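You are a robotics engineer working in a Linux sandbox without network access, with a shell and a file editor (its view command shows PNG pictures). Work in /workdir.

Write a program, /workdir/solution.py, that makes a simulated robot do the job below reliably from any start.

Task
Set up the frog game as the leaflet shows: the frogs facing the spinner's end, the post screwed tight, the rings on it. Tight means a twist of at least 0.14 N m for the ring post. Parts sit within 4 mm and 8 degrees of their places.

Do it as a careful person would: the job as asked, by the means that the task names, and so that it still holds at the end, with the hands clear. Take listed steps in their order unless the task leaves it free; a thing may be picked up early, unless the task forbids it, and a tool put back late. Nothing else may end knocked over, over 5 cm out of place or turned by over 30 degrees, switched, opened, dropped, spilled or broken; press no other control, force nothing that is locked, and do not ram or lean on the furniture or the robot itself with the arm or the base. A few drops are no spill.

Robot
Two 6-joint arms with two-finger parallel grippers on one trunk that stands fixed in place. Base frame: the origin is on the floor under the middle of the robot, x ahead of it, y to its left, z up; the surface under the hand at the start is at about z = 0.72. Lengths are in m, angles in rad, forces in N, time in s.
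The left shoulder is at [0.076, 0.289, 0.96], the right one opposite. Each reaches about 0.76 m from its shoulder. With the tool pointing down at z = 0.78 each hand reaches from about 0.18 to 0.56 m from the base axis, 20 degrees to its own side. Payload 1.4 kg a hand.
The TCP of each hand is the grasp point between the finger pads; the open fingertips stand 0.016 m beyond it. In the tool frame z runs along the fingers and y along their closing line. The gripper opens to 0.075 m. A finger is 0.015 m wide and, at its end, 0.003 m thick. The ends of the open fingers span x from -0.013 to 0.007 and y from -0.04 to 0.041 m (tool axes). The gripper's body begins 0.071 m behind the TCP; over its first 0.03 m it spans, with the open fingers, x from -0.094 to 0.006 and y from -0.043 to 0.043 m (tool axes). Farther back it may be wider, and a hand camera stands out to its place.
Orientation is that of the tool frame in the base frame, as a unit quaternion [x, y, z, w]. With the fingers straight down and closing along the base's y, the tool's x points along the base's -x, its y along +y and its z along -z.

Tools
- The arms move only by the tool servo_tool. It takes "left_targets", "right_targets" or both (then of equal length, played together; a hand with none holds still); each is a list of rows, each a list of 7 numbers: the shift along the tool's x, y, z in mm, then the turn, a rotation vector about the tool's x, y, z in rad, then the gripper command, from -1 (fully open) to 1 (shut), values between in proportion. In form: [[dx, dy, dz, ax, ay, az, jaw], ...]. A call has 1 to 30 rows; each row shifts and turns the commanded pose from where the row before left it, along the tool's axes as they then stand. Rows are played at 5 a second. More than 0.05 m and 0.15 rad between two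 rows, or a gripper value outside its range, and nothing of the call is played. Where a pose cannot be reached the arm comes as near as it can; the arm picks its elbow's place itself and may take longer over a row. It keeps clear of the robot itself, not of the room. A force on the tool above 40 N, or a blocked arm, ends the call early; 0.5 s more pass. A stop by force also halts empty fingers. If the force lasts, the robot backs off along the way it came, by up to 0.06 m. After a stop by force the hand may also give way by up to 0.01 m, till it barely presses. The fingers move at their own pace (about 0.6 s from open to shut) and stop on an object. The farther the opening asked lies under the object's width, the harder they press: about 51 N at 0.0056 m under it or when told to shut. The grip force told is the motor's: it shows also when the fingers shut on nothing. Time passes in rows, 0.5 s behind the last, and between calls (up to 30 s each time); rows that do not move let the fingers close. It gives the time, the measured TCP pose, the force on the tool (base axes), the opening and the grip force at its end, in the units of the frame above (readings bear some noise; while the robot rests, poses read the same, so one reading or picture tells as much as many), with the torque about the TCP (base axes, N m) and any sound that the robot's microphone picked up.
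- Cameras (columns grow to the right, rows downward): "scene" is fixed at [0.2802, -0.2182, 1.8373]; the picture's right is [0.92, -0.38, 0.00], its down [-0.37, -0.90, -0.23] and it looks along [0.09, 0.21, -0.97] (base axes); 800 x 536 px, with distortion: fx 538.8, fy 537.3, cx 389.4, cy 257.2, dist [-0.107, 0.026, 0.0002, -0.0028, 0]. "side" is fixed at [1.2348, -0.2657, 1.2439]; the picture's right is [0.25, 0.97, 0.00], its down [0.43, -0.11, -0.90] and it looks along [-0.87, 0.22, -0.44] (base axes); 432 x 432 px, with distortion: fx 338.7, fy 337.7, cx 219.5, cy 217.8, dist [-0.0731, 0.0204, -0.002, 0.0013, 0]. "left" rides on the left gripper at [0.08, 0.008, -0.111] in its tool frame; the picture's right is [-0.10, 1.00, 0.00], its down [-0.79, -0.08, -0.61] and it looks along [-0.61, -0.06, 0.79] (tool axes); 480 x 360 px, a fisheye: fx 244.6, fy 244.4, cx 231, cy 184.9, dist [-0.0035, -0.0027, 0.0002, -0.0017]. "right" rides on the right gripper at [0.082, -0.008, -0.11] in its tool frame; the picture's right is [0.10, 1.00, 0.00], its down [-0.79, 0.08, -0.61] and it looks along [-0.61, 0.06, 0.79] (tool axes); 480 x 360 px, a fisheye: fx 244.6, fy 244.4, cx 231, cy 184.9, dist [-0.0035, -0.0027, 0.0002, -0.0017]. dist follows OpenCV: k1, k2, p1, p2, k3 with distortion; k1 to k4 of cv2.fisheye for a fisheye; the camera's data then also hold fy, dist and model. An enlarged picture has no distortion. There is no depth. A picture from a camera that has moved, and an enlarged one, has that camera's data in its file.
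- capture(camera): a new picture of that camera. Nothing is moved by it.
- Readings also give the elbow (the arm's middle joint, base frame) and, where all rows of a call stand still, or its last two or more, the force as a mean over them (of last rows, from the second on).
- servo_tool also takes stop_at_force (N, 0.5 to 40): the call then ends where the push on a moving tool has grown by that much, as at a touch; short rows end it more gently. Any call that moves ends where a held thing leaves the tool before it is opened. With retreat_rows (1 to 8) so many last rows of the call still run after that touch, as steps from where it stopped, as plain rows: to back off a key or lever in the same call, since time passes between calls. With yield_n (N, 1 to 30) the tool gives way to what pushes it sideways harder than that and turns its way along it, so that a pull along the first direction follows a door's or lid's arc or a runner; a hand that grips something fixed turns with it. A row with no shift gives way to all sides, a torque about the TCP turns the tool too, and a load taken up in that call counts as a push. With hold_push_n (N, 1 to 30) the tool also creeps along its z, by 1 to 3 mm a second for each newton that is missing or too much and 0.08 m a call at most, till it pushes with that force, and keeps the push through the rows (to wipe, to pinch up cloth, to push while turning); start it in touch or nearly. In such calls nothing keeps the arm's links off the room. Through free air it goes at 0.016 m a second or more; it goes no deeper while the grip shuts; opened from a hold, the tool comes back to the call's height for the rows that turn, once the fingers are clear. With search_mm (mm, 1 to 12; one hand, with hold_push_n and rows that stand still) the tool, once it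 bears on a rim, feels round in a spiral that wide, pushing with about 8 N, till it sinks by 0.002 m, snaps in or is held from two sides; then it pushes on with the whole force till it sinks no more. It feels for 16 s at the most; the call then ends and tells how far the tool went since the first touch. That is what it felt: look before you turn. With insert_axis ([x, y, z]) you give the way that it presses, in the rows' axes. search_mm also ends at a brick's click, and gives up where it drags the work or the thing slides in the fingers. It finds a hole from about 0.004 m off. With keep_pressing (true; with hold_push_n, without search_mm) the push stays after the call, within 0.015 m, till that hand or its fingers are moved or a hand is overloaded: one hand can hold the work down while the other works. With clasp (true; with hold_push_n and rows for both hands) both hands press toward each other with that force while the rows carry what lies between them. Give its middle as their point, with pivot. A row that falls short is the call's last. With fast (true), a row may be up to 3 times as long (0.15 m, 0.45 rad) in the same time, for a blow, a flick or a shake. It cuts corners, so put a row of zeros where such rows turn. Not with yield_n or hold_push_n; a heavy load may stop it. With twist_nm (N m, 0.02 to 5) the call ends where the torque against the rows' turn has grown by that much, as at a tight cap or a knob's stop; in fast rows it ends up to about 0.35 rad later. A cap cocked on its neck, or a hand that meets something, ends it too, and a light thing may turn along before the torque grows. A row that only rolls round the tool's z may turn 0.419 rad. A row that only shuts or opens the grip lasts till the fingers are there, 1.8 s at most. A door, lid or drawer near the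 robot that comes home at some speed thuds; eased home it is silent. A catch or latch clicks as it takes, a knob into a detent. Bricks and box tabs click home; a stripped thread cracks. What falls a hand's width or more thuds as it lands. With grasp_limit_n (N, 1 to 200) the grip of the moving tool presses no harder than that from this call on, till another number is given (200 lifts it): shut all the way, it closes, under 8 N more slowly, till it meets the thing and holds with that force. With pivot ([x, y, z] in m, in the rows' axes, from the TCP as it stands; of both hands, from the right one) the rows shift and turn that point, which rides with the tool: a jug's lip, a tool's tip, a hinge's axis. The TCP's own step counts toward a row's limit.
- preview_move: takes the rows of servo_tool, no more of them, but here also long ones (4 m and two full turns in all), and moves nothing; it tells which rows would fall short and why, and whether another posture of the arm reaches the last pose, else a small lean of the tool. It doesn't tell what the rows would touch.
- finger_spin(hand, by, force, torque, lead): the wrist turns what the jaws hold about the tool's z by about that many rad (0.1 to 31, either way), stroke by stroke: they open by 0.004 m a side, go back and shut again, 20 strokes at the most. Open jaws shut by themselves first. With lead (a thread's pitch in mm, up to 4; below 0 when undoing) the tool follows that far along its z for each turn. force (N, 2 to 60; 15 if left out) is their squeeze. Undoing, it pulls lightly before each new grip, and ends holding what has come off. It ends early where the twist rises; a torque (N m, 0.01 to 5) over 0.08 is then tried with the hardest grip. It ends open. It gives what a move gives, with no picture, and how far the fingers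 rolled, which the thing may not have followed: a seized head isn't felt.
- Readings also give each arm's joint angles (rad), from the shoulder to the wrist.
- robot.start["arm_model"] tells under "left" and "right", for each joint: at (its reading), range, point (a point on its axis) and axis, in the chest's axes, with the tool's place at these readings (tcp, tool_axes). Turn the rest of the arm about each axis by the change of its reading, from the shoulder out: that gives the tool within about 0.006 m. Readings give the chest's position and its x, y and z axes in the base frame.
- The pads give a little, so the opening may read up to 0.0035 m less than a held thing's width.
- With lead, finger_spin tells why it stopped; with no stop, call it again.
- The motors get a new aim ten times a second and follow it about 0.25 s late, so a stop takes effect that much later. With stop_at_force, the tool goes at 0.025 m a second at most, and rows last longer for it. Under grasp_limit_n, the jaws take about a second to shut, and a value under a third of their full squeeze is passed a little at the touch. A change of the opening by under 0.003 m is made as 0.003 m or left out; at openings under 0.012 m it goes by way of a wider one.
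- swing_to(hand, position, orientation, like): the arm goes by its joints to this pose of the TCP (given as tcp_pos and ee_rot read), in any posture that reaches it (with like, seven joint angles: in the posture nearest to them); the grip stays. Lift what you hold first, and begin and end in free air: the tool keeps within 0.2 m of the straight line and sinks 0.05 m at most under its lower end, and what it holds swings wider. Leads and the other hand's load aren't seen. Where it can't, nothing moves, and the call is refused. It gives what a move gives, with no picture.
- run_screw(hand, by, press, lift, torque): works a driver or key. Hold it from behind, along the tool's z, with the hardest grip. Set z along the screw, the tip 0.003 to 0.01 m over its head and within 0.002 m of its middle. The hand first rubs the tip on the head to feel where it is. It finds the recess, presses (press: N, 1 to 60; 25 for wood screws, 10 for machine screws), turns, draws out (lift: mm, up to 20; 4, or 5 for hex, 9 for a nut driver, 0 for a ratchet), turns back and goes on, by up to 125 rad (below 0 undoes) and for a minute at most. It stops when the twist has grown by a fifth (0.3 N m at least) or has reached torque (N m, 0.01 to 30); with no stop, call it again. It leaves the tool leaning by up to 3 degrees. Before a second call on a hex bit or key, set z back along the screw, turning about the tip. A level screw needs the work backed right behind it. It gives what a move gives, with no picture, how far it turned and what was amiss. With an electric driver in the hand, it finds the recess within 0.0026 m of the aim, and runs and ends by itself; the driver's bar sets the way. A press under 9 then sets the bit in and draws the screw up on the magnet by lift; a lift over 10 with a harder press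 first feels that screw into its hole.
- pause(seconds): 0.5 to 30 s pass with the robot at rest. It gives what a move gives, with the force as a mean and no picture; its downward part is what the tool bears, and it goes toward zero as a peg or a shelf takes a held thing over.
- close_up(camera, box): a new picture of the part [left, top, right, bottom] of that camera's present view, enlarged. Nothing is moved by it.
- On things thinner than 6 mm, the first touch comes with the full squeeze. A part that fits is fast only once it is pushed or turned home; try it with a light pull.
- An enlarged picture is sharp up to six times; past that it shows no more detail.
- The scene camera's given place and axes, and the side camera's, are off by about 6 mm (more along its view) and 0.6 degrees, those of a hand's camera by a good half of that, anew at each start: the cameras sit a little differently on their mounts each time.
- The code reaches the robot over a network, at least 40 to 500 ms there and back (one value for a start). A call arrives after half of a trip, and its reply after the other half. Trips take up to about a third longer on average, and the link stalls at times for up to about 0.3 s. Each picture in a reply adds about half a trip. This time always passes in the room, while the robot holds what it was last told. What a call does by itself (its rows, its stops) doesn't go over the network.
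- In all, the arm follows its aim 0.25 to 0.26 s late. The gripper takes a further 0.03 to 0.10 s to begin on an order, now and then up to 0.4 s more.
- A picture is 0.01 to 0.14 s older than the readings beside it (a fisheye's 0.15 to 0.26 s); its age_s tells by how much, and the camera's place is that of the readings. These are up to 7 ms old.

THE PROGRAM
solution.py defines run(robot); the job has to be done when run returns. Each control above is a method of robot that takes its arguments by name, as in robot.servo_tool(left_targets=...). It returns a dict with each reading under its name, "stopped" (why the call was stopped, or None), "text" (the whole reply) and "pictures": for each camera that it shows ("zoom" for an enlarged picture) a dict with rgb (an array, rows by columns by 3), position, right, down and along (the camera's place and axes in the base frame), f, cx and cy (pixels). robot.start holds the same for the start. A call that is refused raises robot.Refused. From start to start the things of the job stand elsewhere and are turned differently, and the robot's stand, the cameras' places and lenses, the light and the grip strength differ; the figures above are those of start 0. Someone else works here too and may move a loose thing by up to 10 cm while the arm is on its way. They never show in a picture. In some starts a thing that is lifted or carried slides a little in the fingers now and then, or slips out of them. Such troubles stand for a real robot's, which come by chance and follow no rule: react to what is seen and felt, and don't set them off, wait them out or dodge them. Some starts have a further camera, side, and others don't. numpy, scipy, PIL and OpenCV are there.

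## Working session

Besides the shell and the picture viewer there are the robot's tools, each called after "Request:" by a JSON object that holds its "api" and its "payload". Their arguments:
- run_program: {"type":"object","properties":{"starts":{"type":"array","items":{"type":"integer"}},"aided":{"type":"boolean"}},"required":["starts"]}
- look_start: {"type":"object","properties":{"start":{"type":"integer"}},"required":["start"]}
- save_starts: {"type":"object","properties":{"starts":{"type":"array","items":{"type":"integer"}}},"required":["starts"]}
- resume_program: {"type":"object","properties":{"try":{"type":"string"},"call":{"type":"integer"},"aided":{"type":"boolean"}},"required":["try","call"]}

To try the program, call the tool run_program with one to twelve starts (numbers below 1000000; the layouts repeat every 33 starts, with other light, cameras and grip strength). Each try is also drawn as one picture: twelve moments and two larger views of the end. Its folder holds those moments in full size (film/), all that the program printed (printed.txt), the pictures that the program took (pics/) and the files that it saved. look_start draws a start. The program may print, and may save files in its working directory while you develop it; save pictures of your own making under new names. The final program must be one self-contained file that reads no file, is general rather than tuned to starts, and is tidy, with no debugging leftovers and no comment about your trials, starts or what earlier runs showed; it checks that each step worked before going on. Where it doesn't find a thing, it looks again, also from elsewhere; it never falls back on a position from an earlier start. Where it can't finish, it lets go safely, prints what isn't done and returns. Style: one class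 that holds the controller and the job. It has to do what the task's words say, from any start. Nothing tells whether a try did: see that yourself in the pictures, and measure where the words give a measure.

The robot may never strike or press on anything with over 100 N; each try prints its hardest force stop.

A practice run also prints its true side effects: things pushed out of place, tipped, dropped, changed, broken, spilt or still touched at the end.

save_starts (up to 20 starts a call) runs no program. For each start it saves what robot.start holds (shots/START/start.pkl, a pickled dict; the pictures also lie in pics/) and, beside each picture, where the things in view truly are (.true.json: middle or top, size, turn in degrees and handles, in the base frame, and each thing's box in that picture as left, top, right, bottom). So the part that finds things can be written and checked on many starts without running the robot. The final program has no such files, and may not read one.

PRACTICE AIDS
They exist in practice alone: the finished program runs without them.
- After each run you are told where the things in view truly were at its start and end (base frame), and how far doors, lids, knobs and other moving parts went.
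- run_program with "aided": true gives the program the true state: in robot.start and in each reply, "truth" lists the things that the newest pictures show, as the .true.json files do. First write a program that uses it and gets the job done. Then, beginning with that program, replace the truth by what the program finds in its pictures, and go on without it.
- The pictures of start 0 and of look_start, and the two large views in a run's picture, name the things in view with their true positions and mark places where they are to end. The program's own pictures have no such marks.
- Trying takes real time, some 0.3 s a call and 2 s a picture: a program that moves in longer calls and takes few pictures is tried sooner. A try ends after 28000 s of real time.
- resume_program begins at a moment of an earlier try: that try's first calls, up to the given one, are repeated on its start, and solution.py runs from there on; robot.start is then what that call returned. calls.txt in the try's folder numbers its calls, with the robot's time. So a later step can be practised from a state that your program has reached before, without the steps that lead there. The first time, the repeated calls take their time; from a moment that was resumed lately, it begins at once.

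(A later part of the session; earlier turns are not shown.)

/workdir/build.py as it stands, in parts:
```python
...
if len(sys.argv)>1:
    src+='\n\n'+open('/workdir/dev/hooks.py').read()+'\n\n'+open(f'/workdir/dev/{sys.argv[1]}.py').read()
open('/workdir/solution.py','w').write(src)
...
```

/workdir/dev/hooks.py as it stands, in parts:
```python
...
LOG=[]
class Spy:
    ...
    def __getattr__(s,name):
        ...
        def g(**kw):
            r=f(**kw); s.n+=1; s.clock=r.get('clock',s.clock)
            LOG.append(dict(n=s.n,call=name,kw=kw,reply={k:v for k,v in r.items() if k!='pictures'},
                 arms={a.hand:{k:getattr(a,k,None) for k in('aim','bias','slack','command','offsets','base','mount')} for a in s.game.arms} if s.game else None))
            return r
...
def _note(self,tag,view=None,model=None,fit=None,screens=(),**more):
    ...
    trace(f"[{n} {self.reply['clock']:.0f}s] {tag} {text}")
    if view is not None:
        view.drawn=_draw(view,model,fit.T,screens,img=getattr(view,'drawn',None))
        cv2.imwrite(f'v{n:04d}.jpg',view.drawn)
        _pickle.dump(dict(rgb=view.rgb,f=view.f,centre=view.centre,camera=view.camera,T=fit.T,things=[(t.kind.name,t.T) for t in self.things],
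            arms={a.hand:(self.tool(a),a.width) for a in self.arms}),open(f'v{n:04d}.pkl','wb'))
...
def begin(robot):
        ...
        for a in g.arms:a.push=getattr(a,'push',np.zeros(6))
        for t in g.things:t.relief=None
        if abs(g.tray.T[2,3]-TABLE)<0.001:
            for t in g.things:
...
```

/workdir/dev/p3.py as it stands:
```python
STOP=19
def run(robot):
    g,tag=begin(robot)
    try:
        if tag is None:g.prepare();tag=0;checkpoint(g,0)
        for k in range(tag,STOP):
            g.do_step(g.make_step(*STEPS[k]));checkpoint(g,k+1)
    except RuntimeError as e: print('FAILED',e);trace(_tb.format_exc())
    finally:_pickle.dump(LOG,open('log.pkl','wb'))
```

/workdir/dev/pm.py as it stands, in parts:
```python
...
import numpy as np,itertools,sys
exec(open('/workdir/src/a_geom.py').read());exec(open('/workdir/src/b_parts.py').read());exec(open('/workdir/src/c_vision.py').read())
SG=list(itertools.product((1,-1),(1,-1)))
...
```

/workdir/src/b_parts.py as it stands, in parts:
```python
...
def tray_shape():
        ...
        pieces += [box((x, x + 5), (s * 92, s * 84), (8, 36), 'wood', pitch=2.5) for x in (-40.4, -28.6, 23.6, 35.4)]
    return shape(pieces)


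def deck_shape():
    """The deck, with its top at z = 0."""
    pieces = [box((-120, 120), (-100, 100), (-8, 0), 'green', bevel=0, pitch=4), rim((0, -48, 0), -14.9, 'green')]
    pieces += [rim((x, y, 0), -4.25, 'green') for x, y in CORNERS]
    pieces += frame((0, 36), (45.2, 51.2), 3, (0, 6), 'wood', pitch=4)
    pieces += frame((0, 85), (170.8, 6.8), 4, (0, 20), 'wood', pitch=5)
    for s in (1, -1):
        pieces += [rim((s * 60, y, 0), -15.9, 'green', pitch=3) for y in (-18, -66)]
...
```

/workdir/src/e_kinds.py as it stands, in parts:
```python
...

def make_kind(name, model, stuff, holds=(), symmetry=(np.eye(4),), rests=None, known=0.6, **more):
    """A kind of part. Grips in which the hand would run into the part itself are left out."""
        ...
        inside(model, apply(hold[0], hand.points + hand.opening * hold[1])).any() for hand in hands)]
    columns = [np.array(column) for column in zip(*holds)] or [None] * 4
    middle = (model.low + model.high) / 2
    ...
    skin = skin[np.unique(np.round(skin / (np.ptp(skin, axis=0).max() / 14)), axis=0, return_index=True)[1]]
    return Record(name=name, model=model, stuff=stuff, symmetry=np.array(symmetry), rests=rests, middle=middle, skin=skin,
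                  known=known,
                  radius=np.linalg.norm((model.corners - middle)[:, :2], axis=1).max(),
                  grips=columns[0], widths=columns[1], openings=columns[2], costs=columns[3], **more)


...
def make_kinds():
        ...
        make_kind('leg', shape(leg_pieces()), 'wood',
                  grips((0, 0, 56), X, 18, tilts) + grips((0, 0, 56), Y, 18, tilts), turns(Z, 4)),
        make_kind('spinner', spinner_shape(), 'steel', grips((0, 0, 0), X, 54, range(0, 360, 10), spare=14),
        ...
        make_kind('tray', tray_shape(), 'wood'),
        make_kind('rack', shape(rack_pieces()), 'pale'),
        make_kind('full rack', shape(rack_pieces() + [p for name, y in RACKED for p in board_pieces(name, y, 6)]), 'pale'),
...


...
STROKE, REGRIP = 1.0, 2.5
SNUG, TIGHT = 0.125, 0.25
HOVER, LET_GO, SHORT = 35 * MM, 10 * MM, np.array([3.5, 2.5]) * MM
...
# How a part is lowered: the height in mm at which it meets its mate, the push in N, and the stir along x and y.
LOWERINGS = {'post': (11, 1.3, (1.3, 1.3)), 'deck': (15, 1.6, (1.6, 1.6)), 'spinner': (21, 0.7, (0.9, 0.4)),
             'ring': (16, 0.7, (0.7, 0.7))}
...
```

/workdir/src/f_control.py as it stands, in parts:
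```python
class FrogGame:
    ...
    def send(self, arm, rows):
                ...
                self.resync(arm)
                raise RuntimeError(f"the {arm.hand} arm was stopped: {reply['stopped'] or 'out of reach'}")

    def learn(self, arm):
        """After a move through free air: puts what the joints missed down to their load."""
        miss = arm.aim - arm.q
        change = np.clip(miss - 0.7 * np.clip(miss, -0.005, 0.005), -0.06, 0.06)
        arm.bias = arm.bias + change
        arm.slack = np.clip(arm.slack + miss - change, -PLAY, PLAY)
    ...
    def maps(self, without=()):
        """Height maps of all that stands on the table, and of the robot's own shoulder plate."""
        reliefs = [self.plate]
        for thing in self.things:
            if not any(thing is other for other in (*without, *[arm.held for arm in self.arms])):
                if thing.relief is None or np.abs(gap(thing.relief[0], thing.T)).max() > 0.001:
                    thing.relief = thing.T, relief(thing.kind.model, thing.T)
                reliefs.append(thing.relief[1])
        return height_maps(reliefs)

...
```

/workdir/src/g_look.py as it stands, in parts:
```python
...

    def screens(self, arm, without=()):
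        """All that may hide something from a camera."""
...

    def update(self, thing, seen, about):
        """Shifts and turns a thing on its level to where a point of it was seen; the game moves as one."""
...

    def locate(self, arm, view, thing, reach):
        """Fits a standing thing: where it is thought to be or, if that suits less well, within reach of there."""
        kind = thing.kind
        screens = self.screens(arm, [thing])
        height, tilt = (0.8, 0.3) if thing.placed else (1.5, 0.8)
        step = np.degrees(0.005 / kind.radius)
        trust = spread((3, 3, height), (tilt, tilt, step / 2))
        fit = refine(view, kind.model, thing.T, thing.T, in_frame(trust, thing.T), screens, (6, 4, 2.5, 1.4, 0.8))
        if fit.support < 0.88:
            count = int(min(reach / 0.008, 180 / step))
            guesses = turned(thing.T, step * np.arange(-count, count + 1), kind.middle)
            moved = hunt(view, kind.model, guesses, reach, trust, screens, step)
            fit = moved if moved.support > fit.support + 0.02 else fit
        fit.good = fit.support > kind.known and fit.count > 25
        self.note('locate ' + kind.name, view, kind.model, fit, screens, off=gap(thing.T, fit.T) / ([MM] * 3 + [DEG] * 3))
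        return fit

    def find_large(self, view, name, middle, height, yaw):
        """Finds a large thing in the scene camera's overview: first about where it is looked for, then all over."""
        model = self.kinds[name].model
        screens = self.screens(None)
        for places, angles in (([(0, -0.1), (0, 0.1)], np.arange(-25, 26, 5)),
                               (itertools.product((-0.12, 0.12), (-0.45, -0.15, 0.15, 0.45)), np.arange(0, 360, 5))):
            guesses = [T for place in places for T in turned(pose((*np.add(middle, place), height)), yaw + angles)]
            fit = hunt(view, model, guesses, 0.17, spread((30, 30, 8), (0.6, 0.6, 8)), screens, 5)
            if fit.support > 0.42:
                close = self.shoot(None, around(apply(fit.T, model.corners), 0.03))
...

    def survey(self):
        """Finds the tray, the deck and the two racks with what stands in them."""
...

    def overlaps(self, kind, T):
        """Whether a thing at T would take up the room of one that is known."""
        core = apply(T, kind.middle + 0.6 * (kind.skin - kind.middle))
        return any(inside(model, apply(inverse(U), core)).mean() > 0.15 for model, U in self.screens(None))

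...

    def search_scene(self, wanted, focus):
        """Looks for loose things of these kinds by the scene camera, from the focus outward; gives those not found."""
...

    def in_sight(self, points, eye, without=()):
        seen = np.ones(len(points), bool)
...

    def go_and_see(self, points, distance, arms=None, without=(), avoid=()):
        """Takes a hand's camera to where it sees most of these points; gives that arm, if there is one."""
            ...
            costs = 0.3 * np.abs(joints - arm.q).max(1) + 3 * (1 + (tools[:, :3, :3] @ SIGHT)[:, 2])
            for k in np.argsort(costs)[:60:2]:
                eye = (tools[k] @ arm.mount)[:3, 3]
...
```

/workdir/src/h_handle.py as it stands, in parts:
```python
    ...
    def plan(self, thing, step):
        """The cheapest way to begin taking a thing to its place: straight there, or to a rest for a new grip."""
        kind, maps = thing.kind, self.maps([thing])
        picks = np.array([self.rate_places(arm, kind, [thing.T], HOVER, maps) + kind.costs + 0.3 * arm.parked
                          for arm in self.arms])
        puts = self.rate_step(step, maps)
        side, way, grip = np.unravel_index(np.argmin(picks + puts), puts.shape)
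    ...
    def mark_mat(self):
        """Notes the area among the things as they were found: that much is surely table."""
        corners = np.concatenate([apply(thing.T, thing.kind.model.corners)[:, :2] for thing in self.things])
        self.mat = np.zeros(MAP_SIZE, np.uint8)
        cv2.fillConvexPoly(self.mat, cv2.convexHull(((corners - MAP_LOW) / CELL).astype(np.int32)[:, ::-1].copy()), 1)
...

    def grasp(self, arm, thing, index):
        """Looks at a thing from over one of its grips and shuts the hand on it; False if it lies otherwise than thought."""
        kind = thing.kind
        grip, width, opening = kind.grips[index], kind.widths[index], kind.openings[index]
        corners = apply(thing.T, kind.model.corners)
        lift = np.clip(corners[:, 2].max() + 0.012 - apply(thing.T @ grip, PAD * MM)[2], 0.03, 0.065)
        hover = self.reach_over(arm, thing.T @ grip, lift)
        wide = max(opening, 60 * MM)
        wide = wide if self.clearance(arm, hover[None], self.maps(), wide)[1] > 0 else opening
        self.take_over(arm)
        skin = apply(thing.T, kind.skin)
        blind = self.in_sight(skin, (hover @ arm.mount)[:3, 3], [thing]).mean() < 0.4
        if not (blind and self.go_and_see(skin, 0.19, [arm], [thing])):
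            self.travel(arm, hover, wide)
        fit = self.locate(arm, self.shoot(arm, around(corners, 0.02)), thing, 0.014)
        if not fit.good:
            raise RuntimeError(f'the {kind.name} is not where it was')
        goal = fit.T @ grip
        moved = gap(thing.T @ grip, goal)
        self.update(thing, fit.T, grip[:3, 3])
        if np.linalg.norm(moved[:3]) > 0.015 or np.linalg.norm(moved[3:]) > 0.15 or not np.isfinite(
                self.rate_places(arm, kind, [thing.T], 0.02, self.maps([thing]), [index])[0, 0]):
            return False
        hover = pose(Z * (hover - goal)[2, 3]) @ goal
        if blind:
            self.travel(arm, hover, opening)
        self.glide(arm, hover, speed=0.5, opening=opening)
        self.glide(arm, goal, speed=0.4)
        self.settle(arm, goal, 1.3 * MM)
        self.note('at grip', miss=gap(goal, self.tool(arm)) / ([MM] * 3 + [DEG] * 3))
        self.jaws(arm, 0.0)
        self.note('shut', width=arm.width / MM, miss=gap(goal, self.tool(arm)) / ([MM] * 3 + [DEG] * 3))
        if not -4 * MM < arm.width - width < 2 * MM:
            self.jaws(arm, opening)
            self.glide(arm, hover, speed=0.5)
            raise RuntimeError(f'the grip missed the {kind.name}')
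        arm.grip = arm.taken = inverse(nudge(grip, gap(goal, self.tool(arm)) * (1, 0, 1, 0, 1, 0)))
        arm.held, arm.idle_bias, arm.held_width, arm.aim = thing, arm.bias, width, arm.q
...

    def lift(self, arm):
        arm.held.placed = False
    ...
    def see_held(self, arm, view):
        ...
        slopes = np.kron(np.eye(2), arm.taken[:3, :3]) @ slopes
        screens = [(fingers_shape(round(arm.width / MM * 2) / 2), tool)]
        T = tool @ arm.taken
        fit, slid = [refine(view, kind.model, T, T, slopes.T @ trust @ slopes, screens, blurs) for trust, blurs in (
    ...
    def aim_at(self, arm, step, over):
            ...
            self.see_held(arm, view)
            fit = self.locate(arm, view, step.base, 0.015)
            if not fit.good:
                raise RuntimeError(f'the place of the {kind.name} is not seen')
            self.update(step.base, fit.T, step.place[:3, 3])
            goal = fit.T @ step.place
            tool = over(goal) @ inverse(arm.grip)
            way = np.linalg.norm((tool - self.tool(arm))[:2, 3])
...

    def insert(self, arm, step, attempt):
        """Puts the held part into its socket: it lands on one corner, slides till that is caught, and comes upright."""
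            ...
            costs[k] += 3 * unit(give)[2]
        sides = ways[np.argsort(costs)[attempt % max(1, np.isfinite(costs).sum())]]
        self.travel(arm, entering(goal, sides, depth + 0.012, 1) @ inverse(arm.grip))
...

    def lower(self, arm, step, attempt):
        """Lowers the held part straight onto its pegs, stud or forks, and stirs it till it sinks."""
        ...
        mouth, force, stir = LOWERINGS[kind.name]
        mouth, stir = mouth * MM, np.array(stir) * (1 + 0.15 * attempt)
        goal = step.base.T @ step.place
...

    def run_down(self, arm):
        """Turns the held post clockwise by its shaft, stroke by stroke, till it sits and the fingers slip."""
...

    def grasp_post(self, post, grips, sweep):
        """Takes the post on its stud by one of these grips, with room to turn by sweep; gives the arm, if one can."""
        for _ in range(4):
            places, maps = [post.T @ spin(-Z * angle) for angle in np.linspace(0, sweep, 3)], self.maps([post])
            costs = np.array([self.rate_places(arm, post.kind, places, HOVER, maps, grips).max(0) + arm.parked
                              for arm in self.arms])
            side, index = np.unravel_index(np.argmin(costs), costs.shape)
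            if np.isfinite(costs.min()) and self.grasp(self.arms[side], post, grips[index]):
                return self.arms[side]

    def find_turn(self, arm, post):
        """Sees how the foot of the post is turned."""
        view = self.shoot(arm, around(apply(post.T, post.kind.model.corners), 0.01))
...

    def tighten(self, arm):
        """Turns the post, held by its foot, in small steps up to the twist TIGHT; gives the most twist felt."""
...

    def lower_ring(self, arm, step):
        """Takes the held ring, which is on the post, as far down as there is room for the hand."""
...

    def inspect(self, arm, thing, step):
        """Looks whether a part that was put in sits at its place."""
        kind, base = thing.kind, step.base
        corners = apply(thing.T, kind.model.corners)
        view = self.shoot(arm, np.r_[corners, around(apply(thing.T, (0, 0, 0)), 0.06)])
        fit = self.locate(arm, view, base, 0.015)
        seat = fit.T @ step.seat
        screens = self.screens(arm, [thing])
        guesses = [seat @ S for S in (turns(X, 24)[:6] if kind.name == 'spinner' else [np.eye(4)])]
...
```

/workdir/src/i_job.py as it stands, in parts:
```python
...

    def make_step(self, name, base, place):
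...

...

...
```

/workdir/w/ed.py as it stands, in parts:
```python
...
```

View /tmp/m.png

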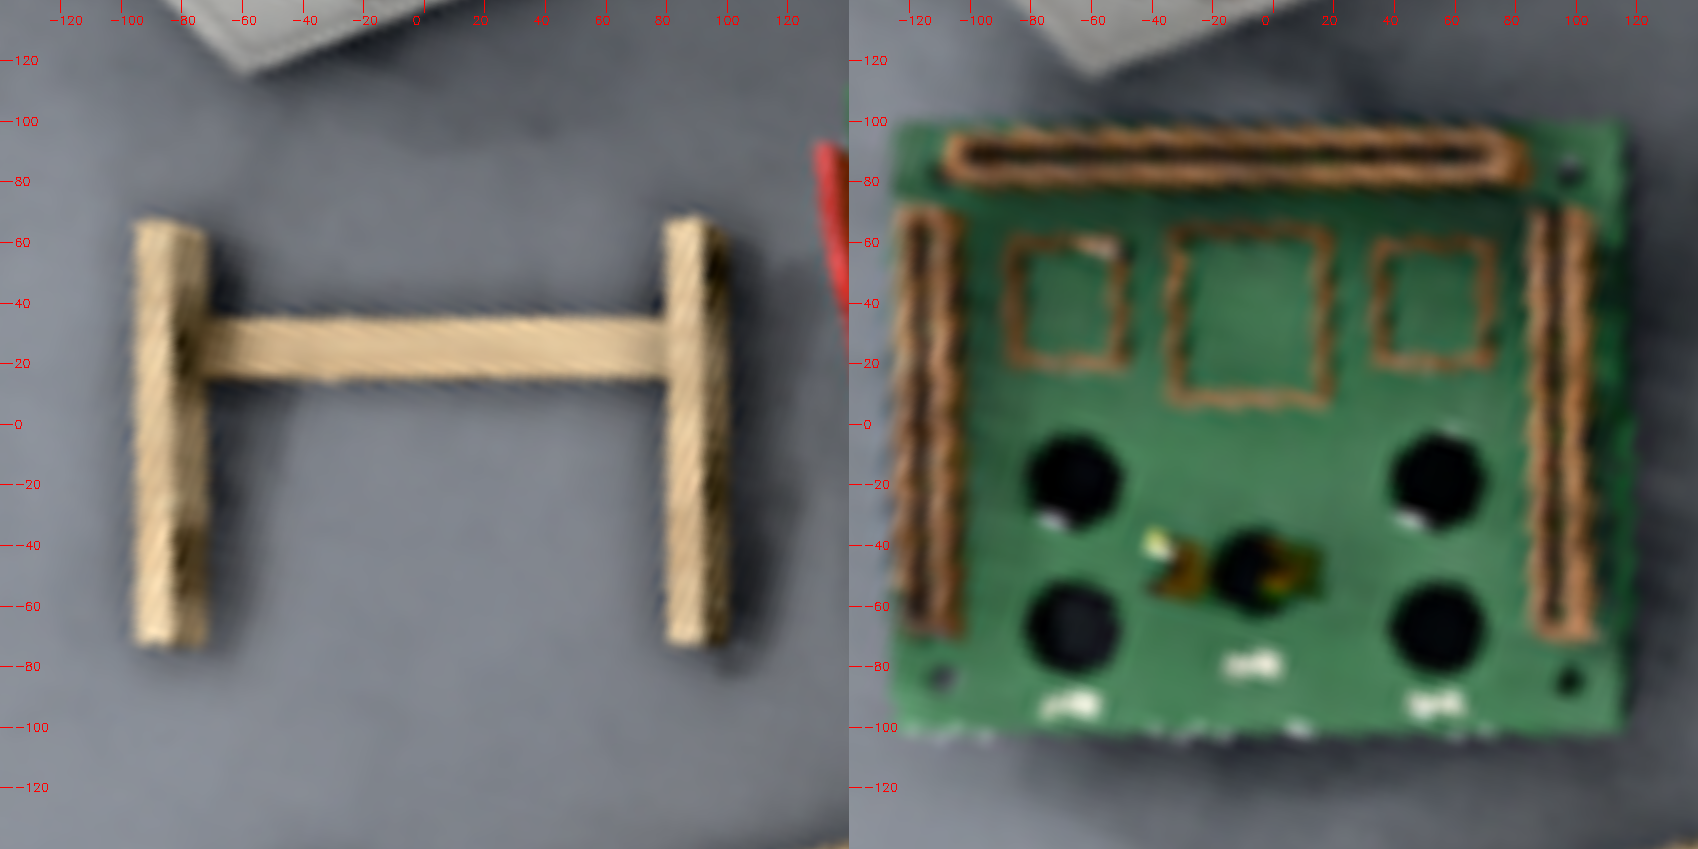

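```bash
cd /workdir && cat > w/e1.py <<'E'
from ed import *
sub('b_parts.py','''    return shape(pieces)



DIVIDER''','''    return shape(pieces)


def stand_shape():
    """What the deck lies on at first, in the deck's frame."""
    return shape([box((s * 82, s * 94), (-70, 70), (-30, -8), 'pale') for s in (1, -1)]
                 + [box((-82, 82), (15, 37), (-30, -22), 'pale')])


DIVIDER''')
sub('e_kinds.py',"""        make_kind('rack', """,""" 
        make_kind('stand', stand_shape(), 'pale'),
        make_kind('rack', """[2:])
sub('e_kinds.py',"""grips((0, 0, 56), X, 18, tilts) + grips((0, 0, 56), Y, 18, tilts), turns(Z, 4)),""",
"""grips((0, 0, 56), X, 18, tilts) + grips((0, 0, 56), Y, 18, tilts), turns(Z, 4),
                  [np.eye(4), at(0, 0, 9) @ spin(Y * 90 * DEG)]),""")
sub('e_kinds.py',"""    return Record(name=name, model=model, stuff=stuff, symmetry=np.array(symmetry), rests=rests, middle=middle, skin=skin,
                  known=known,
                  radius""","""    return Record(name=name, model=model, stuff=stuff, symmetry=np.array(symmetry), rests=rests, middle=middle,
                  skin=skin, known=known, face=Y * (name in BOARDS),
                  radius""")
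sub('e_kinds.py',"known=0.6, **more):","known=0.6):")
sub('e_kinds.py',"costs=columns[3], **more)","costs=columns[3])")
sub('e_kinds.py',"'spinner': (21, 0.7, (0.9, 0.4))","'spinner': (19, 0.7, (0.9, 0.4))")

between('f_control.py','''        reliefs = [self.plate]''','''        return height_maps''','''        reliefs = [self.plate]
        for thing in self.standing(without):
            if thing.relief is None or np.abs(gap(thing.relief[0], thing.T)).max() > 0.001:
                thing.relief = thing.T, relief(thing.kind.model, thing.T)
            reliefs.append(thing.relief[1])
''')

between('g_look.py','''    def screens(self''','''    def update(self''','''    def add(self, name, T, lost=False):
        """Takes a thing into the books; for one that is lost, T is where to begin looking."""
        self.things.append(Record(kind=self.kinds[name], T=T, lost=lost, placed=name == 'tray', relief=None, wear={}))
        return self.things[-1]

    def standing(self, without=()):
        """The things whose places are known and that no hand holds."""
        without = [id(thing) for thing in (*without, *[arm.held for arm in self.arms])]
        return [thing for thing in self.things if not thing.lost and id(thing) not in without]

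    def missing(self):
        return [thing for thing in self.things if thing.lost]

    def screens(self, arm, without=()):
        """All that may hide something from a camera."""
        found = [(thing.kind.model, thing.T) for thing in self.standing(without)]
        if arm:
            found.append((fingers_shape(round(max(arm.width, 0) / MM * 2) / 2), self.tool(arm)))
            if arm.held and not any(arm.held is thing for thing in without):
                found.append((arm.held.kind.model, self.tool(arm) @ arm.grip))
        return found

''')
between('g_look.py','''    def locate(self''','''    def find_large''','''    def locate(self, arm, view, thing, reach):
        """Fits a standing thing: where it is thought to be or, if that suits less well, within reach of there."""
        kind = thing.kind
        screens = self.screens(arm, [thing])
        height, tilt = (0.8, 0.3) if thing.placed else (1.5, 0.8)
        step = np.degrees(0.005 / kind.radius)
        trust = spread((3, 3, height) if reach else 1.0, (tilt, tilt, step / 2))
        fit = refine(view, kind.model, thing.T, thing.T, in_frame(trust, thing.T), screens, (6, 4, 2.5, 1.4, 0.8))
        if fit.support < 0.88 and reach:
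            count = int(min(reach / 0.008, 180 / step))
            guesses = turned(thing.T, step * np.arange(-count, count + 1), kind.middle)
            moved = hunt(view, kind.model, guesses, reach, trust, screens, step)
            fit = moved if moved.support > fit.support + 0.02 else fit
        fit.good = fit.support > kind.known and fit.count > 25
        self.note('locate ' + kind.name, view, kind.model, fit, screens, off=gap(thing.T, fit.T) / ([MM] * 3 + [DEG] * 3))
        return fit

    def insist(self, arm, view, thing, reach):
        """The pose at which an arm sees a thing; the thing counts as lost if it is not seen."""
        fit = self.locate(arm, view, thing, reach)
        if not fit.good:
            thing.lost = True
            raise RuntimeError(f'the {thing.kind.name} is not seen where it was')
        return fit.T

''')
between('g_look.py','''    def survey(self''','''    def overlaps''','''    def overview(self):
        for arm in self.arms:
            self.park(arm)
        return self.shoot(None, np.array(list(itertools.product((0.22, 0.7), (-0.45, 0.58), [TABLE]))))

    def survey(self):
        """Finds the tray, the deck and the two racks with what stands in them."""
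        view = self.overview()
        self.tray = self.add('tray', self.find_large(view, 'tray', (0.48, 0.05), TABLE + 2 * MM, -90))
        middle = self.tray.T[:2, 3]
        self.deck = self.add('deck', self.find_large(view, 'deck', middle + (0, 0.3), TABLE + 30 * MM, -90))
        self.add('stand', self.deck.T)
        rack = self.add('rack', self.find_large(view, 'full rack', middle + (0.05, -0.25), TABLE, 0))
        for name, y in RACKED:
            self.add(name, rack.T @ shift(0, y * MM, 6 * MM))
        rack = self.add('leg rack', self.find_large(view, 'full leg rack', middle + (-0.15, 0.27), TABLE, -90))
        for x in LEG_SLOTS:
            self.add('leg', rack.T @ shift(x * MM, 0, 5 * MM))
        for name in ['ring'] * 4 + ['small frog'] * 2 + ['large frog', 'post', 'spinner']:
            self.add(name, pose((*middle - (0.05, 0.27), TABLE)), lost=True)

    def find_again(self, thing):
        """Looks for a lost thing."""
        if thing is self.tray or thing is self.deck:
            T = self.find_large(self.overview(), thing.kind.name, thing.T[:2, 3], thing.T[2, 3], heading(thing.T) / DEG)
            self.update(thing, T, np.zeros(3))
            thing.lost = False
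        else:
            self.search_scene(thing.T[:2, 3])
            self.search_by_hand(thing.T[:2, 3])

    def spot(self, view, screens):
        """Finds the lost things that a picture shows loose on the table."""
        for stuff in sorted({thing.kind.stuff for thing in self.missing()}):
            radii = [thing.kind.radius for thing in self.missing() if thing.kind.stuff == stuff]
            for ray in seeds(view, stuff, max(min(radii), 0.018), screens)[:4 + len(radii)]:
                best, enough = None, 0.68
                for thing in {thing.kind.name: thing for thing in self.missing()}.values():
                    kind = thing.kind
                    if kind.stuff == stuff and (best is None or best[1].support < enough):
                        fit = self.fit_on_table(view, kind, ray, screens)
                        if fit.share > 0.45 and fit.support > kind.known + 0.3 * (1 - fit.share) and (
                                best is None or fit.support > best[1].support):
                            best = thing, fit
                if best and not self.overlaps(best[0].kind, best[1].T):
                    thing, fit = best
                    thing.T, thing.lost = resting(thing.kind, fit.T, view=view), False
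                    screens = screens + [(thing.kind.model, thing.T)]
                    self.note('spot ' + thing.kind.name, view, thing.kind.model, fit, at=thing.T[:3, 3] / MM)

''')
between('g_look.py','''    def search_scene''','''    def in_sight''','''    def search_scene(self, focus):
        """Looks for the lost things by the scene camera, from the focus outward."""
        for arm in self.arms:
            self.park(arm)
        spots, far = self.open_spots(focus)
        left = np.ones(len(spots), bool)
        while self.missing() and np.count_nonzero(left & (far < 0.36)) > 8:
            middle = spots[left & (np.linalg.norm(spots - spots[left][np.argmin(far[left])], axis=1) < 0.2)].mean(0)
            view = self.shoot(None, around(middle, 0.17))
            self.note('search', view)
            self.spot(view, self.screens(None))
            left &= ~framed(view, spots, 0.035) & (np.linalg.norm(spots - middle, axis=1) > 0.1)

    def search_by_hand(self, focus):
        """The same by the hands' cameras, first where the scene camera cannot see."""
        spots, far = self.open_spots(focus)
        for left in (~self.in_sight(spots, self.scene[:3, 3]) & (far < 0.45), np.ones(len(spots), bool)):
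            for _ in range(6):
                if self.missing() and left.any():
                    crowd = (np.linalg.norm(spots[left, None] - spots[left], axis=2) < 0.07).sum(1)
                    middle = spots[left][np.argmax(crowd * (1 - far[left]))]
                    left = left & (np.linalg.norm(spots - middle, axis=1) > 0.05)
                    arm = self.go_and_see(around(middle, 0.04), 0.28)
                    if arm:
                        view = self.shoot(arm, around(middle, 0.15))
                        self.note('search', view)
                        self.spot(view, self.screens(arm))
                        left &= ~(framed(view, spots, 0.035) & self.in_sight(spots, view.camera[:3, 3]))

''')
between('g_look.py','''    def go_and_see''','''            for k in np.argsort''','''    def go_and_see(self, points, distance, arms=None, without=(), avoid=(), face=np.zeros(3)):
        """Takes a hand's camera to where it sees most of these points, and a face with that normal; gives that arm."""
        options = []
        for arm in arms or self.arms:
            tools, joints = self.viewpoints(arm, points.mean(0), (distance, 1.25 * distance))
            sights = tools[:, :3, :3] @ SIGHT
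            costs = (0.3 * np.abs(joints - arm.q).max(1) + 3 * (1 + sights[:, 2]) + 0.5 * arm.parked
                     + 10 * np.maximum(0.5 - np.abs(sights @ face), 0))
''')

between('h_handle.py','''        kind, maps = thing.kind, self.maps([thing])''','''        puts = self.rate_step''','''        kind, maps = thing.kind, self.maps([thing])
        picks = np.array([self.rate_places(arm, kind, [thing.T], HOVER, maps) + kind.costs + 0.3 * arm.parked
                          + thing.wear.get(arm.hand, 0) for arm in self.arms])
''')
sub('h_handle.py',"for thing in self.things])\n        self.mat","for thing in self.standing()])\n        self.mat")
between('h_handle.py','''    def grasp(self''','''        hover = pose(Z *''','''    def grasp(self, arm, thing, index):
        """Looks at a thing from over one of its grips and shuts the hand on it; False if it lies otherwise than thought."""
        kind = thing.kind
        grip, width, opening = kind.grips[index], kind.widths[index], kind.openings[index]
        corners, skin, planned = apply(thing.T, kind.model.corners), apply(thing.T, kind.skin), thing.T @ grip
        lift = np.clip(corners[:, 2].max() + 0.012 - apply(planned, PAD * MM)[2], 0.03, 0.065)
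        hover = self.reach_over(arm, planned, lift)
        wide = max(opening, 60 * MM)
        wide = wide if self.clearance(arm, hover[None], self.maps(), wide)[1] > 0 else opening
        self.take_over(arm)
        blind = self.in_sight(skin, (hover @ arm.mount)[:3, 3], [thing]).mean() < 0.4
        aside = (blind or kind.face.any()) and self.go_and_see(skin, 0.21, [arm], [thing], face=thing.T[:3, :3] @ kind.face)
        if not aside:
            self.travel(arm, hover, wide)
        seen = self.insist(arm, self.shoot(arm, around(corners, 0.02)), thing, 0.014)
        self.update(thing, seen, grip[:3, 3])
        goal = seen @ grip
        moved = gap(planned, goal)
        if np.linalg.norm(moved[:3]) > 0.015 or np.linalg.norm(moved[3:]) > 0.15 or not np.isfinite(
                self.rate_places(arm, kind, [thing.T], 0.02, self.maps([thing]), [index])[0, 0]):
            return False
''')
between('h_handle.py','''        if blind:
            self.travel(arm, hover, opening)''','''        self.glide(arm, hover, speed=0.5, opening''','''        if aside:
            self.travel(arm, hover, opening)
            if not blind:
                goal = self.insist(arm, self.shoot(arm, around(corners, 0.02)), thing, 0) @ grip
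''')
sub('h_handle.py','''        self.glide(arm, hover, speed=0.5, opening=opening)
        self.glide(arm, goal, speed=0.4)
''','''        else:
            self.glide(arm, hover, speed=0.5, opening=opening)
        self.glide(arm, goal, speed=0.4)
''')
sub('h_handle.py','''            self.glide(arm, hover, speed=0.5)
            raise RuntimeError(f'the grip missed the {kind.name}')''','''            self.glide(arm, hover, speed=0.5)
            self.wear_out(arm, thing, index)
            return False''')
sub('h_handle.py','''    def lift(self, arm):''','''    def wear_out(self, arm, thing, index):
        """Makes a grip that has failed, and those like it, dearer for the next plan."""
        grips = thing.kind.grips
        apart = np.linalg.norm((grips - grips[index])[:, :3] * (1, 1, 1, 20), axis=(1, 2))
        thing.wear[arm.hand] = thing.wear.get(arm.hand, 0) + np.exp(-apart ** 2 / 0.2)

    def lift(self, arm):''')
sub('h_handle.py','''            fit = self.locate(arm, view, step.base, 0.015)
            if not fit.good:
                raise RuntimeError(f'the place of the {kind.name} is not seen')
            self.update(step.base, fit.T, step.place[:3, 3])
            goal = fit.T @ step.place
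''','''            seen = self.insist(arm, view, step.base, 0.015)
            self.update(step.base, seen, step.place[:3, 3])
            goal = seen @ step.place
''')
sub('h_handle.py',"screens = [(fingers_shape(round(arm.width / MM * 2) / 2), tool)]\n        T = tool","screens = self.screens(arm, self.things)\n        T = tool")
between('h_handle.py','''    def inspect(self''',None,'''    def inspect(self, arm, thing, step):
        """Looks whether a part that was let go sits at its place; else notes where it is, or that it is lost."""
        kind, eyes = thing.kind, []
        corners, skin = apply(thing.T, kind.model.corners), apply(thing.T, kind.skin)
        for again in range(3):
            if again or kind.face.any():
                self.go_and_see(skin, 0.21, [arm], [thing], eyes, thing.T[:3, :3] @ kind.face)
            view = self.shoot(arm, np.r_[corners, around(thing.T[:3, 3], 0.06)])
            eyes.append(view.camera[:3, 3])
            base, screens = self.locate(arm, view, step.base, 0.015), self.screens(arm, [thing])
            seat = (base.T if base.good else step.base.T) @ step.seat
            seats = [seat @ S for S in turns(X, 24)[:6 if kind.name == 'spinner' else 1]]
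            home = max((refine(view, kind.model, T, T, in_frame(spread((1.5, 1.5, 0.8), (0.5, 0.5, 1)), T), screens,
                               (6, 4, 2.5, 1.4, 0.8)) for T in seats), key=lambda fit: fit.support)
            guesses = [shift(z=share * step.depth) @ home.T for share in (0.5, 1, -1)[:3 if kind.name == 'ring' else 2]]
            other = max((hunt(view, kind.model, [T], 0.006, spread(3, 4), screens, level=False) for T in guesses),
                        key=lambda fit: fit.support)
            feet = kind.model.corners[kind.model.corners[:, 2] < kind.model.low[2] + MM]
            off = np.abs(apply(other.T, feet) - apply(home.T, feet))[:, 2].max()
            astray = other.support > home.support + 0.04 and off > 0.55 * step.depth
            self.note('inspect', view, kind.model, home, screens, off=gap(seat, home.T) / ([MM] * 3 + [DEG] * 3))
            self.note('  other', view, kind.model, other, screens, off=gap(seat, other.T) / ([MM] * 3 + [DEG] * 3), z=off / MM, astray=astray)
            if home.support > kind.known and not astray:
                return True
            if astray and other.support > kind.known and again and not self.overlaps(kind, other.T, [thing]):
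                thing.T = other.T
                return False
        thing.lost = True
        return False
''')
sub('g_look.py','def overlaps(self, kind, T):','def overlaps(self, kind, T, without=()):')
sub('g_look.py','> 0.15 for model, U in self.screens(None))','> 0.15 for model, U in self.screens(None, without))')
E
cd w && python3 e1.py && cd .. && grep -n "stand" src/e_kinds.py
```

```text
89:        make_kind('stand', stand_shape(), 'pale'),
```

```bash
cd /workdir && cat > w/e2.py <<'E'
from ed import *
sub('h_handle.py','''            feet = kind.model.corners[kind.model.corners[:, 2] < kind.model.low[2] + MM]
            off = np.abs(apply(other.T, feet) - apply(home.T, feet))[:, 2].max()
''','''            off = np.abs(apply(other.T, kind.feet) - apply(home.T, kind.feet))[:, 2].max()
''')
sub('e_kinds.py','''    return Record(name=name, model=model''','''    feet = model.corners * X if name == 'spinner' else model.corners[model.corners[:, 2] < model.low[2] + MM]
    return Record(name=name, model=model''')
sub('e_kinds.py',"skin=skin, known=known,","skin=skin, feet=feet, known=known,")
sub('e_kinds.py',"SNUG, TIGHT = 0.125, 0.25","SNUG, TIGHT = 0.055, 0.22  # N m over the twist that is felt while the post runs free")
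sub('f_control.py','''                raise RuntimeError(f"the {arm.hand} arm was stopped: {reply['stopped'] or 'out of reach'}")
''','''                raise RuntimeError(f"the {arm.hand} arm was stopped: {reply['stopped'] or 'out of reach'}")
        if self.slipped(arm):
            raise RuntimeError(f'the {arm.held.kind.name} has left the hand')

    def slipped(self, arm):
        return arm.held is not None and arm.opening == 0 and arm.width < arm.held_width - 4 * MM
''')
between('g_look.py','''    def find_again''','''    def spot(self''','''    def find_again(self, thing):
        """Looks for a lost thing: where it was, from another side, then round about."""
        skin = apply(thing.T, thing.kind.skin)
        arm = self.go_and_see(skin, max(0.24, 2 * thing.kind.radius), [arm for arm in self.arms if not arm.held],
                              avoid=[(self.tool(arm) @ arm.mount)[:3, 3] for arm in self.arms],
                              face=thing.T[:3, :3] @ thing.kind.face)
        if arm:
            view = self.shoot(arm, around(skin, 0.11))
            fit = self.locate(arm, view, thing, 0.03)
            if fit.good and not self.overlaps(thing.kind, fit.T, [t for t in self.things if t.placed and thing.placed]):
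                self.update(thing, fit.T, thing.kind.middle)
                thing.lost = False
                return
        if thing is self.tray or thing is self.deck:
            T = self.find_large(self.overview(), thing.kind.name, thing.T[:2, 3], thing.T[2, 3], heading(thing.T) / DEG)
            self.update(thing, T, np.zeros(3))
            thing.lost = False
            return
        thing.placed = False
        if arm:
            self.spot(view, self.screens(arm))
        if thing.lost:
            self.search_scene(thing.T[:2, 3])
            self.search_by_hand(thing.T[:2, 3])

''')
between('h_handle.py','''    def run_down(self''','''    def grasp_post''','''    def run_down(self, arm, twists):
        """Turns the held post clockwise by its shaft till it sits and the fingers slip; notes each stroke's twist."""
        seat = upright(self.tool(arm) @ arm.grip)
        angles, opening, rest = np.arange(-22, 23) * 0.1, arm.held_width + LET_GO, np.zeros(6)
        tools = np.array([seat @ spin(-Z * angle) @ inverse(arm.grip) for angle in angles])
        costs = self.rate(arm, tools, np.full(len(tools), opening), 0.005, self.maps())
        stops = np.r_[angles[0], angles[(costs > max(2, costs[22] + 1)) | np.isinf(costs)], angles[-1]]
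        last = max(stops[stops > 0].min() - 0.1, 0.5)
        first = max(stops[stops < 0].max() + 0.1, last - 2.4)
        angle, total, slips, least = 0.0, 0.0, 0, 0 if twists else 15
        while True:
            self.press(arm, (seat @ spin(-Z * angle), wrench(-2 * Z), 2),
                       (seat @ spin(-Z * last), rest, int((last - angle) / 0.14) + 1))
            twists.append(arm.twist)
            total, angle = total + last - angle, first
            slips += total > least and arm.twist > np.median(twists[:8]) + SNUG
            self.note('stroke', total=total, M=arm.twist, first=first, last=last)
            if slips > 1 or total > least + 9:
                return
            self.jaws(arm, opening)
            self.press(arm, *[(seat @ spin(-Z * first), rest, rows) for rows in (int((last - first) / 0.14) + 1, 1)])
            self.learn(arm)
            self.jaws(arm, 0.0)

''')
between('h_handle.py','''    def tighten(self''','''    def lower_ring''','''    def tighten(self, arm, twist):
        """Turns the post, held by its foot, in small steps till this twist is felt; gives whether it was."""
        seat = self.tool(arm) @ arm.grip
        for angle in np.arange(1, 21) * 0.02:
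            self.press(arm, (seat @ spin(-Z * angle), np.zeros(6), 1))
            self.note('tighten', angle=angle, M=arm.twist, w=arm.width / MM)
            if arm.twist > twist:
                return True
        return False

    def screw_on(self, step):
        """Screws the post, which stands on its stud, down and then tight; gives whether it got tight."""
        post = step.part
        arm = self.holder() or self.grasp_post(post, step.grips, STROKE)
        post.placed = True
        self.run_down(arm, step.twists)
        self.let_go(arm, step.base.T @ step.place)
        self.find_turn(arm, post)
        arm = self.grasp_post(post, np.flatnonzero((post.kind.widths > 0.02) & (post.kind.widths < 0.03)), 0.4)
        tight = self.tighten(arm, np.median(step.twists[:8]) + TIGHT)
        self.let_go(arm, post.T)
        return tight

''')
between('h_handle.py','''        """Takes the post on its stud''','''        for _ in range(4):
            places''','''        """Takes the post on its stud by one of these grips, with room to turn by sweep; gives the arm."""
''')
sub('h_handle.py','''.max(0) + arm.parked
                              for arm in self.arms])''','''.max(0) + arm.parked
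                              + post.wear[arm.hand][grips] for arm in self.arms])''')
sub('h_handle.py','''                return self.arms[side]

''','''                return self.arms[side]
        raise RuntimeError('the post could not be taken on its stud')

''')
sub('h_handle.py',"thing.wear.get(arm.hand, 0) for","thing.wear[arm.hand] for")
sub('h_handle.py',"thing.wear[arm.hand] = thing.wear.get(arm.hand, 0) + np","thing.wear[arm.hand] += np")
sub('g_look.py',"""        self.things.append(Record(kind=self.kinds[name], T=T, lost=lost, placed=name == 'tray', relief=None, wear={}))""",
"""        kind = self.kinds[name]
        self.things.append(Record(kind=kind, T=T, lost=lost, placed=name == 'tray', relief=None,
                                  wear={hand: np.zeros(len(kind.grips)) for hand in HANDS}))""")
sub('e_kinds.py',"or [None] * 4","or [()] * 4")
open('/workdir/src/i_job.py','w').write('''    # ------------------------------------------------------------ the job

    def make_step(self, name, base, place):
        """A step of the leaflet. The hand needs room at each pose of its sweep, and lift over that."""
        kind = self.kinds[name]
        depth = {**ENTRIES, **LOWERINGS}[name][0] * MM
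        step = Record(kind=kind, base={'tray': self.tray, 'deck': self.deck}[base], place=place, seat=place, part=None,
                      depth=depth, lift=depth + 0.012, grips=np.arange(len(kind.grips)), sweep=[np.eye(4)], tries=0)
        if name == 'post':
            step.grips = np.flatnonzero((kind.grips[:, 2, 2] < -0.999) & (kind.grips[:, 2, 3] > 0.05))
            step.sweep, step.twists = [spin(-Z * angle) for angle in np.linspace(-0.1, STROKE, 4)], []
        if name == 'ring':
            step.place, step.depth = at(*STUD + Z * 47), 9 * MM
        if name == 'spinner':
            step.depth = 10 * MM
        return step

    def holder(self):
        return next((arm for arm in self.arms if arm.held), None)

    def take(self, step):
        """Picks up the part for a step that is easiest to get."""
        loose = [thing for thing in self.things if thing.kind is step.kind and not thing.placed]
        if step.part and step.part.lost:
            self.find_again(step.part)
        elif all(thing.lost for thing in loose):
            self.find_again(loose[0])
        loose = [step.part] if step.part and not step.part.lost else [thing for thing in loose if not thing.lost]
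        if not loose:
            raise RuntimeError(f'no {step.kind.name} was found')
        plan = min((self.plan(thing, step) for thing in loose), key=lambda plan: plan.cost)
        if not np.isfinite(plan.cost):
            raise RuntimeError(f'no way was found to take the {step.kind.name} to its place')
        arm, step.part = plan.arm, plan.thing
        self.note('plan ' + step.kind.name, hand=arm.hand, cost=plan.cost, rest=plan.rest is not None,
                  tilt=np.degrees(np.arccos(-(plan.thing.T @ step.kind.grips[plan.grip])[2, 2])))
        if self.grasp(arm, plan.thing, plan.grip):
            arm.rest = plan.rest
            if plan.rest is None:
                arm.grip = arm.taken = arm.grip @ inverse(plan.turn)
            self.lift(arm)

    def put(self, arm, step):
        """One try at putting the held part in its place; gives whether it was then seen there."""
        thing, name = arm.held, step.kind.name
        step.tries += 1
        if not (self.insert if name in ENTRIES else self.lower)(arm, step):
            return False
        if name == 'post':
            return self.screw_on(step)
        if name == 'ring':
            self.lower_ring(arm, step)
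        self.let_go(arm, step.base.T @ step.seat)
        thing.placed = self.inspect(arm, thing, step)
        return thing.placed

    def advance(self, step):
        """Does what a step needs next; gives whether the step is then done."""
        arm = self.holder()
        if step.base.lost:
            self.find_again(step.base)
        elif step.part and step.part.placed:
            if not step.part.lost:
                return self.screw_on(step)
            self.find_again(step.part)
        elif not arm:
            self.take(step)
        elif arm.rest is not None:
            self.set_down(arm, arm.rest)
        else:
            return self.put(arm, step)
        return False

    def recover(self):
        """After a trouble: notes what has left a hand, and lets go of what is fast on the game."""
        arm = self.holder()
        if arm and arm.held.placed:
            self.let_go(arm, arm.held.T)
        elif arm and self.slipped(arm):
            thing, arm.held, arm.bias = arm.held, None, arm.idle_bias
            thing.T, thing.lost = resting(thing.kind, self.tool(arm) @ arm.grip), True

    def complete(self, step):
        troubles = []
        for _ in range(30):
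            try:
                if self.advance(step):
                    return
            except RuntimeError as trouble:
                troubles.append(str(trouble))
                self.note('TROUBLE ' + str(trouble))
                self.recover()
                if len(troubles) > 8 or troubles.count(troubles[-1]) > 3:
                    raise
        raise RuntimeError(f'the {step.kind.name} did not go in')

    def prepare(self):
        self.survey()
        focus = self.missing()[0].T[:2, 3]
        self.search_scene(focus)
        for arm in self.arms:
            self.calibrate(arm)
        self.search_by_hand(focus)
        self.mark_mat()
''')
sub('h_handle.py','def insert(self, arm, step, attempt):','def insert(self, arm, step):')
sub('h_handle.py','def lower(self, arm, step, attempt):','def lower(self, arm, step):')
sub('h_handle.py','[attempt % max','[(step.tries - 1) % max')
sub('h_handle.py','(1 + 0.15 * attempt)','min(0.85 + 0.15 * step.tries, 1.6)')
E
cd w && python3 e2.py && cd .. && python3 - <<'E'
s=open('dev/hooks.py').read()
s=s.replace('''    if view is not None:
        view.drawn''','''    if view is not None and fit is None:
        cv2.imwrite(f'v{n:04d}.jpg',view.rgb[...,::-1])
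        _pickle.dump(dict(rgb=view.rgb,f=view.f,centre=view.centre,camera=view.camera,T=None,things=[(t.kind.name,t.T) for t in self.things if not t.lost],
            arms={a.hand:(self.tool(a),a.width) for a in self.arms}),open(f'v{n:04d}.pkl','wb'))
    elif view is not None:
        view.drawn''')
s=s.replace("T=fit.T,things=[(t.kind.name,t.T) for t in self.things]","T=fit.T,things=[(t.kind.name,t.T) for t in self.things if not t.lost]")
s=s.replace("        for t in g.things:t.relief=None\n","        for t in g.things:t.relief=None;t.lost=getattr(t,'lost',False);t.wear={h:np.zeros(len(t.kind.grips)) for h in HANDS}\n")
s=s.replace("r=f(**kw); s.n+=1;","r=f(**kw); s.n+=1;\n            if r.get('stopped') or 'ound' in r.get('text',''):trace(f'[{s.n}] REPLY',r.get('stopped'),[l for l in r['text'].split(chr(10)) if 'ound' in l][:2])\n           ")
open('dev/hooks.py','w').write(s)
open('dev/p3.py','w').write('''STOP=19
def run(robot):
    g,tag=begin(robot)
    try:
        if tag is None:g.prepare();tag=0;checkpoint(g,0)
        for k in range(tag,STOP):
            g.complete(g.make_step(*STEPS[k]));checkpoint(g,k+1)
        print('DONE')
    except Exception as e:
        print('FAILED',e);trace(_tb.format_exc())
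    finally:_pickle.dump(LOG,open('log.pkl','wb'))
    g.note('end',g.overview())
''')
E
sed -n 1,16p dev/hooks.py; python3 build.py p3; python3 w/plan.py "range(19)" [1,2,3,4]; python3 - <<'E'
import pickle
L=pickle.load(open('/workdir/runs/037_start0/log.pkl','rb'))
print(L[5]['reply']['text']); print([l['reply']['text'][-300:] for l in L if 'ound' in l['reply']['text']][:3])
E
```

```text
import pickle as _pickle, time as _time
np.set_printoptions(precision=2,suppress=True,linewidth=170)
LOG=[]
class Spy:
    def __init__(s,robot): s.r=robot; s.start=robot.start; s.Refused=robot.Refused; s.n=0; s.game=None; s.clock=robot.start.get('clock',0)
    def __getattr__(s,name):
        f=getattr(s.r,name)
        def g(**kw):
            r=f(**kw); s.n+=1;
            if r.get('stopped') or 'ound' in r.get('text',''):trace(f'[{s.n}] REPLY',r.get('stopped'),[l for l in r['text'].split(chr(10)) if 'ound' in l][:2])
            s.clock=r.get('clock',s.clock)
            LOG.append(dict(n=s.n,call=name,kw=kw,reply={k:v for k,v in r.items() if k!='pictures'},
                 arms={a.hand:{k:getattr(a,k,None) for k in('aim','bias','slack','command','offsets','base','mount')} for a in s.game.arms} if s.game else None))
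            return r
        return g
def _draw(view,model,T,screens=(),s=1.5,img=None,col=None):
2065 lines
1 4s di:r2/34 di:r2/26 le:l1/6 le:r2/42 le:l1/10 le:l1/2 po:r5/48>r1/0 de:l1/10 la:r5/26 sm:l4/10 sm:r3/18 sp:r2/20 ba:r3/58 si:r3/50 si:r1/26 ri:r1/8 ri:r3/8 ri:r3/8
2 6s di:r3/42 di:r2/42 le:l1/26 le:l3/50 le:l1/18 le:l1/2 po:r9/3>r6/48>r1/0 de:l1/18 sm:r6/26>l2/34 sp:l2/20 ba:r6/74 si:r7/66 si:r2/34 ri:r1/8 ri:r3/8 ri:r3/8 ri:r4/8
3 7s di:l2/34 di:r1/26 le:l1/6 le:l2/26 le:l1/2 le:l1/6 po:r9/17>r6/48>r1/0 de:l1/10 la:r2/42 sm:l3/6 sm:l5/42 sp:r2/30 ba:r3/50 si:l4/58 si:r1/18 ri:r2/0 ri:r3/0 ri:r3/0
4 7s di:r3/42 di:r2/34 le:l1/26 le:l2/42 le:l1/18 le:l1/2 po:r9/8>r6/48>r1/0 de:l1/18 la:r3/50 sm:r6/2>l3/42 sm:r7/26>l3/42 sp:r3/40 ba:r5/74 si:r6/66 si:r2/34 ri:r1/8 ri:r3/8 ri:r3/8 ri:r3/8
clock: 846.5
left_tcp_pos: [0.1368, 0.5446, 1.0223]
left_ee_rot: [-0.53, 0.829, 0.119, 0.135]
left_contact_force: [0.9, -0.1, 0.7]
left_moment: [0.03, -0.02, 0.03]
left_gripper_width: 0.0547
left_grip_force: 0.1
left_joint angles: [-1.236, -0.215, 0.0, 1.848, 1.145, 1.592, -0.101]
left_elbow: [0.048, 0.2661, 1.2181]
right_tcp_pos: [0.6299, -0.4113, 0.7506]
right_ee_rot: [0.207, 0.941, -0.024, 0.265]
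right_contact_force: [-3.0, 0.8, 1.1]
right_moment: [0.03, 0.03, 0.01]
right_gripper_width: 0.0659
right_grip_force: 0.1
right_joint angles: [-0.194, 1.138, 0.0, 1.045, 0.424, 1.63, 0.223]
right_elbow: [0.3149, -0.3501, 1.0711]
right joints allow a turn about the tool's z of: [1.745, -2.269]
chest position: [-0.0002, -0.0, 0.9599]
chest axes: [[1.0, 0.0, 0.0], [0.0, 1.0, 0.0], [0.0, 0.0, 1.0]]
[]
```

```bash
cd /workdir && sed -i "s|self.note('shut', width=arm.width / MM,|self.note('shut', width=arm.width / MM, force=self.reply[arm.hand + '_grip_force'],|" src/h_handle.py && python3 build.py p3 && python3 -m pyflakes solution.py 2>&1 | head
```

```text
2065 lines
python3.13: No module named pyflakes
```

Request:
{"api": "run_program", "payload": {"starts": [1]}}

```text
start 1: the program ran to its end; ended at 1290 s after 619 calls; force stops 0; side effects: rana ring1 is still touched; picture: runs/038_start1/film.png
truly, at the start (base frame, m): green game deck middle [0.506, 0.348, 0.76], turned -82.0 degrees; blue lane divider middle [0.601, -0.109, 0.748], turned -5.0 degrees; red side board middle [0.595, -0.185, 0.763], turned -5.0 degrees; blue lane divider middle [0.598, -0.147, 0.748], turned -5.0 degrees; red side board middle [0.591, -0.223, 0.763], turned -5.0 degrees; yellow back board middle [0.588, -0.261, 0.783], turned -5.0 degrees; game leg middle [0.283, 0.402, 0.77], turned -92.0 degrees; game leg middle [0.282, 0.35, 0.77], turned -92.0 degrees; game leg middle [0.28, 0.298, 0.77], turned -92.0 degrees; game leg middle [0.279, 0.246, 0.77], turned -92.0 degrees; large brass frog middle [0.308, -0.32, 0.749], turned -48.0 degrees; small brass frog middle [0.353, -0.15, 0.742], turned 170.0 degrees; small brass frog middle [0.291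, -0.396, 0.742], turned 120.0 degrees; paddle spinner middle [0.404, -0.356, 0.73], turned -172.0 degrees; brass throwing ring middle [0.449, -0.219, 0.724], turned -43.0 degrees; brass throwing ring middle [0.498, -0.402, 0.724], turned -103.0 degrees
truly, at the end (base frame, m): green game deck middle [0.455, 0.05, 0.823], turned -90.0 degrees; blue lane divider middle [0.454, 0.018, 0.752], turned 0.0 degrees; red side board middle [0.454, -0.054, 0.85], turned -1.0 degrees; blue lane divider middle [0.454, 0.082, 0.752], turned 0.0 degrees; red side board middle [0.455, 0.152, 0.85], turned 0.0 degrees; yellow back board middle [0.616, 0.043, 0.723], turned 92.0 degrees; game leg middle [0.538, 0.152, 0.775], turned -90.0 degrees; game leg middle [0.371, -0.053, 0.775], turned 90.0 degrees; game leg middle [0.372, 0.153, 0.775], turned 180.0 degrees; game leg middle [0.537, -0.053, 0.775], turned 180.0 degrees; large brass frog middle [0.49, 0.049, 0.842], turned -91.0 degrees; small brass frog middle [0.495, 0.11, 0.835], turned -91.0 degrees; small brass frog middle [0.494, -0.011, 0.835], turned -90.0 degrees; paddle spinner middle [0.407, 0.05, 0.832], turned -91.0 degrees; brass throwing ring middle [0.327, -0.034, 0.757], turned -1.0 degrees; brass throwing ring middle [0.177, -0.543, 1.004], turned -53.0 degrees
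FAILED the tray is not seen where it was
```

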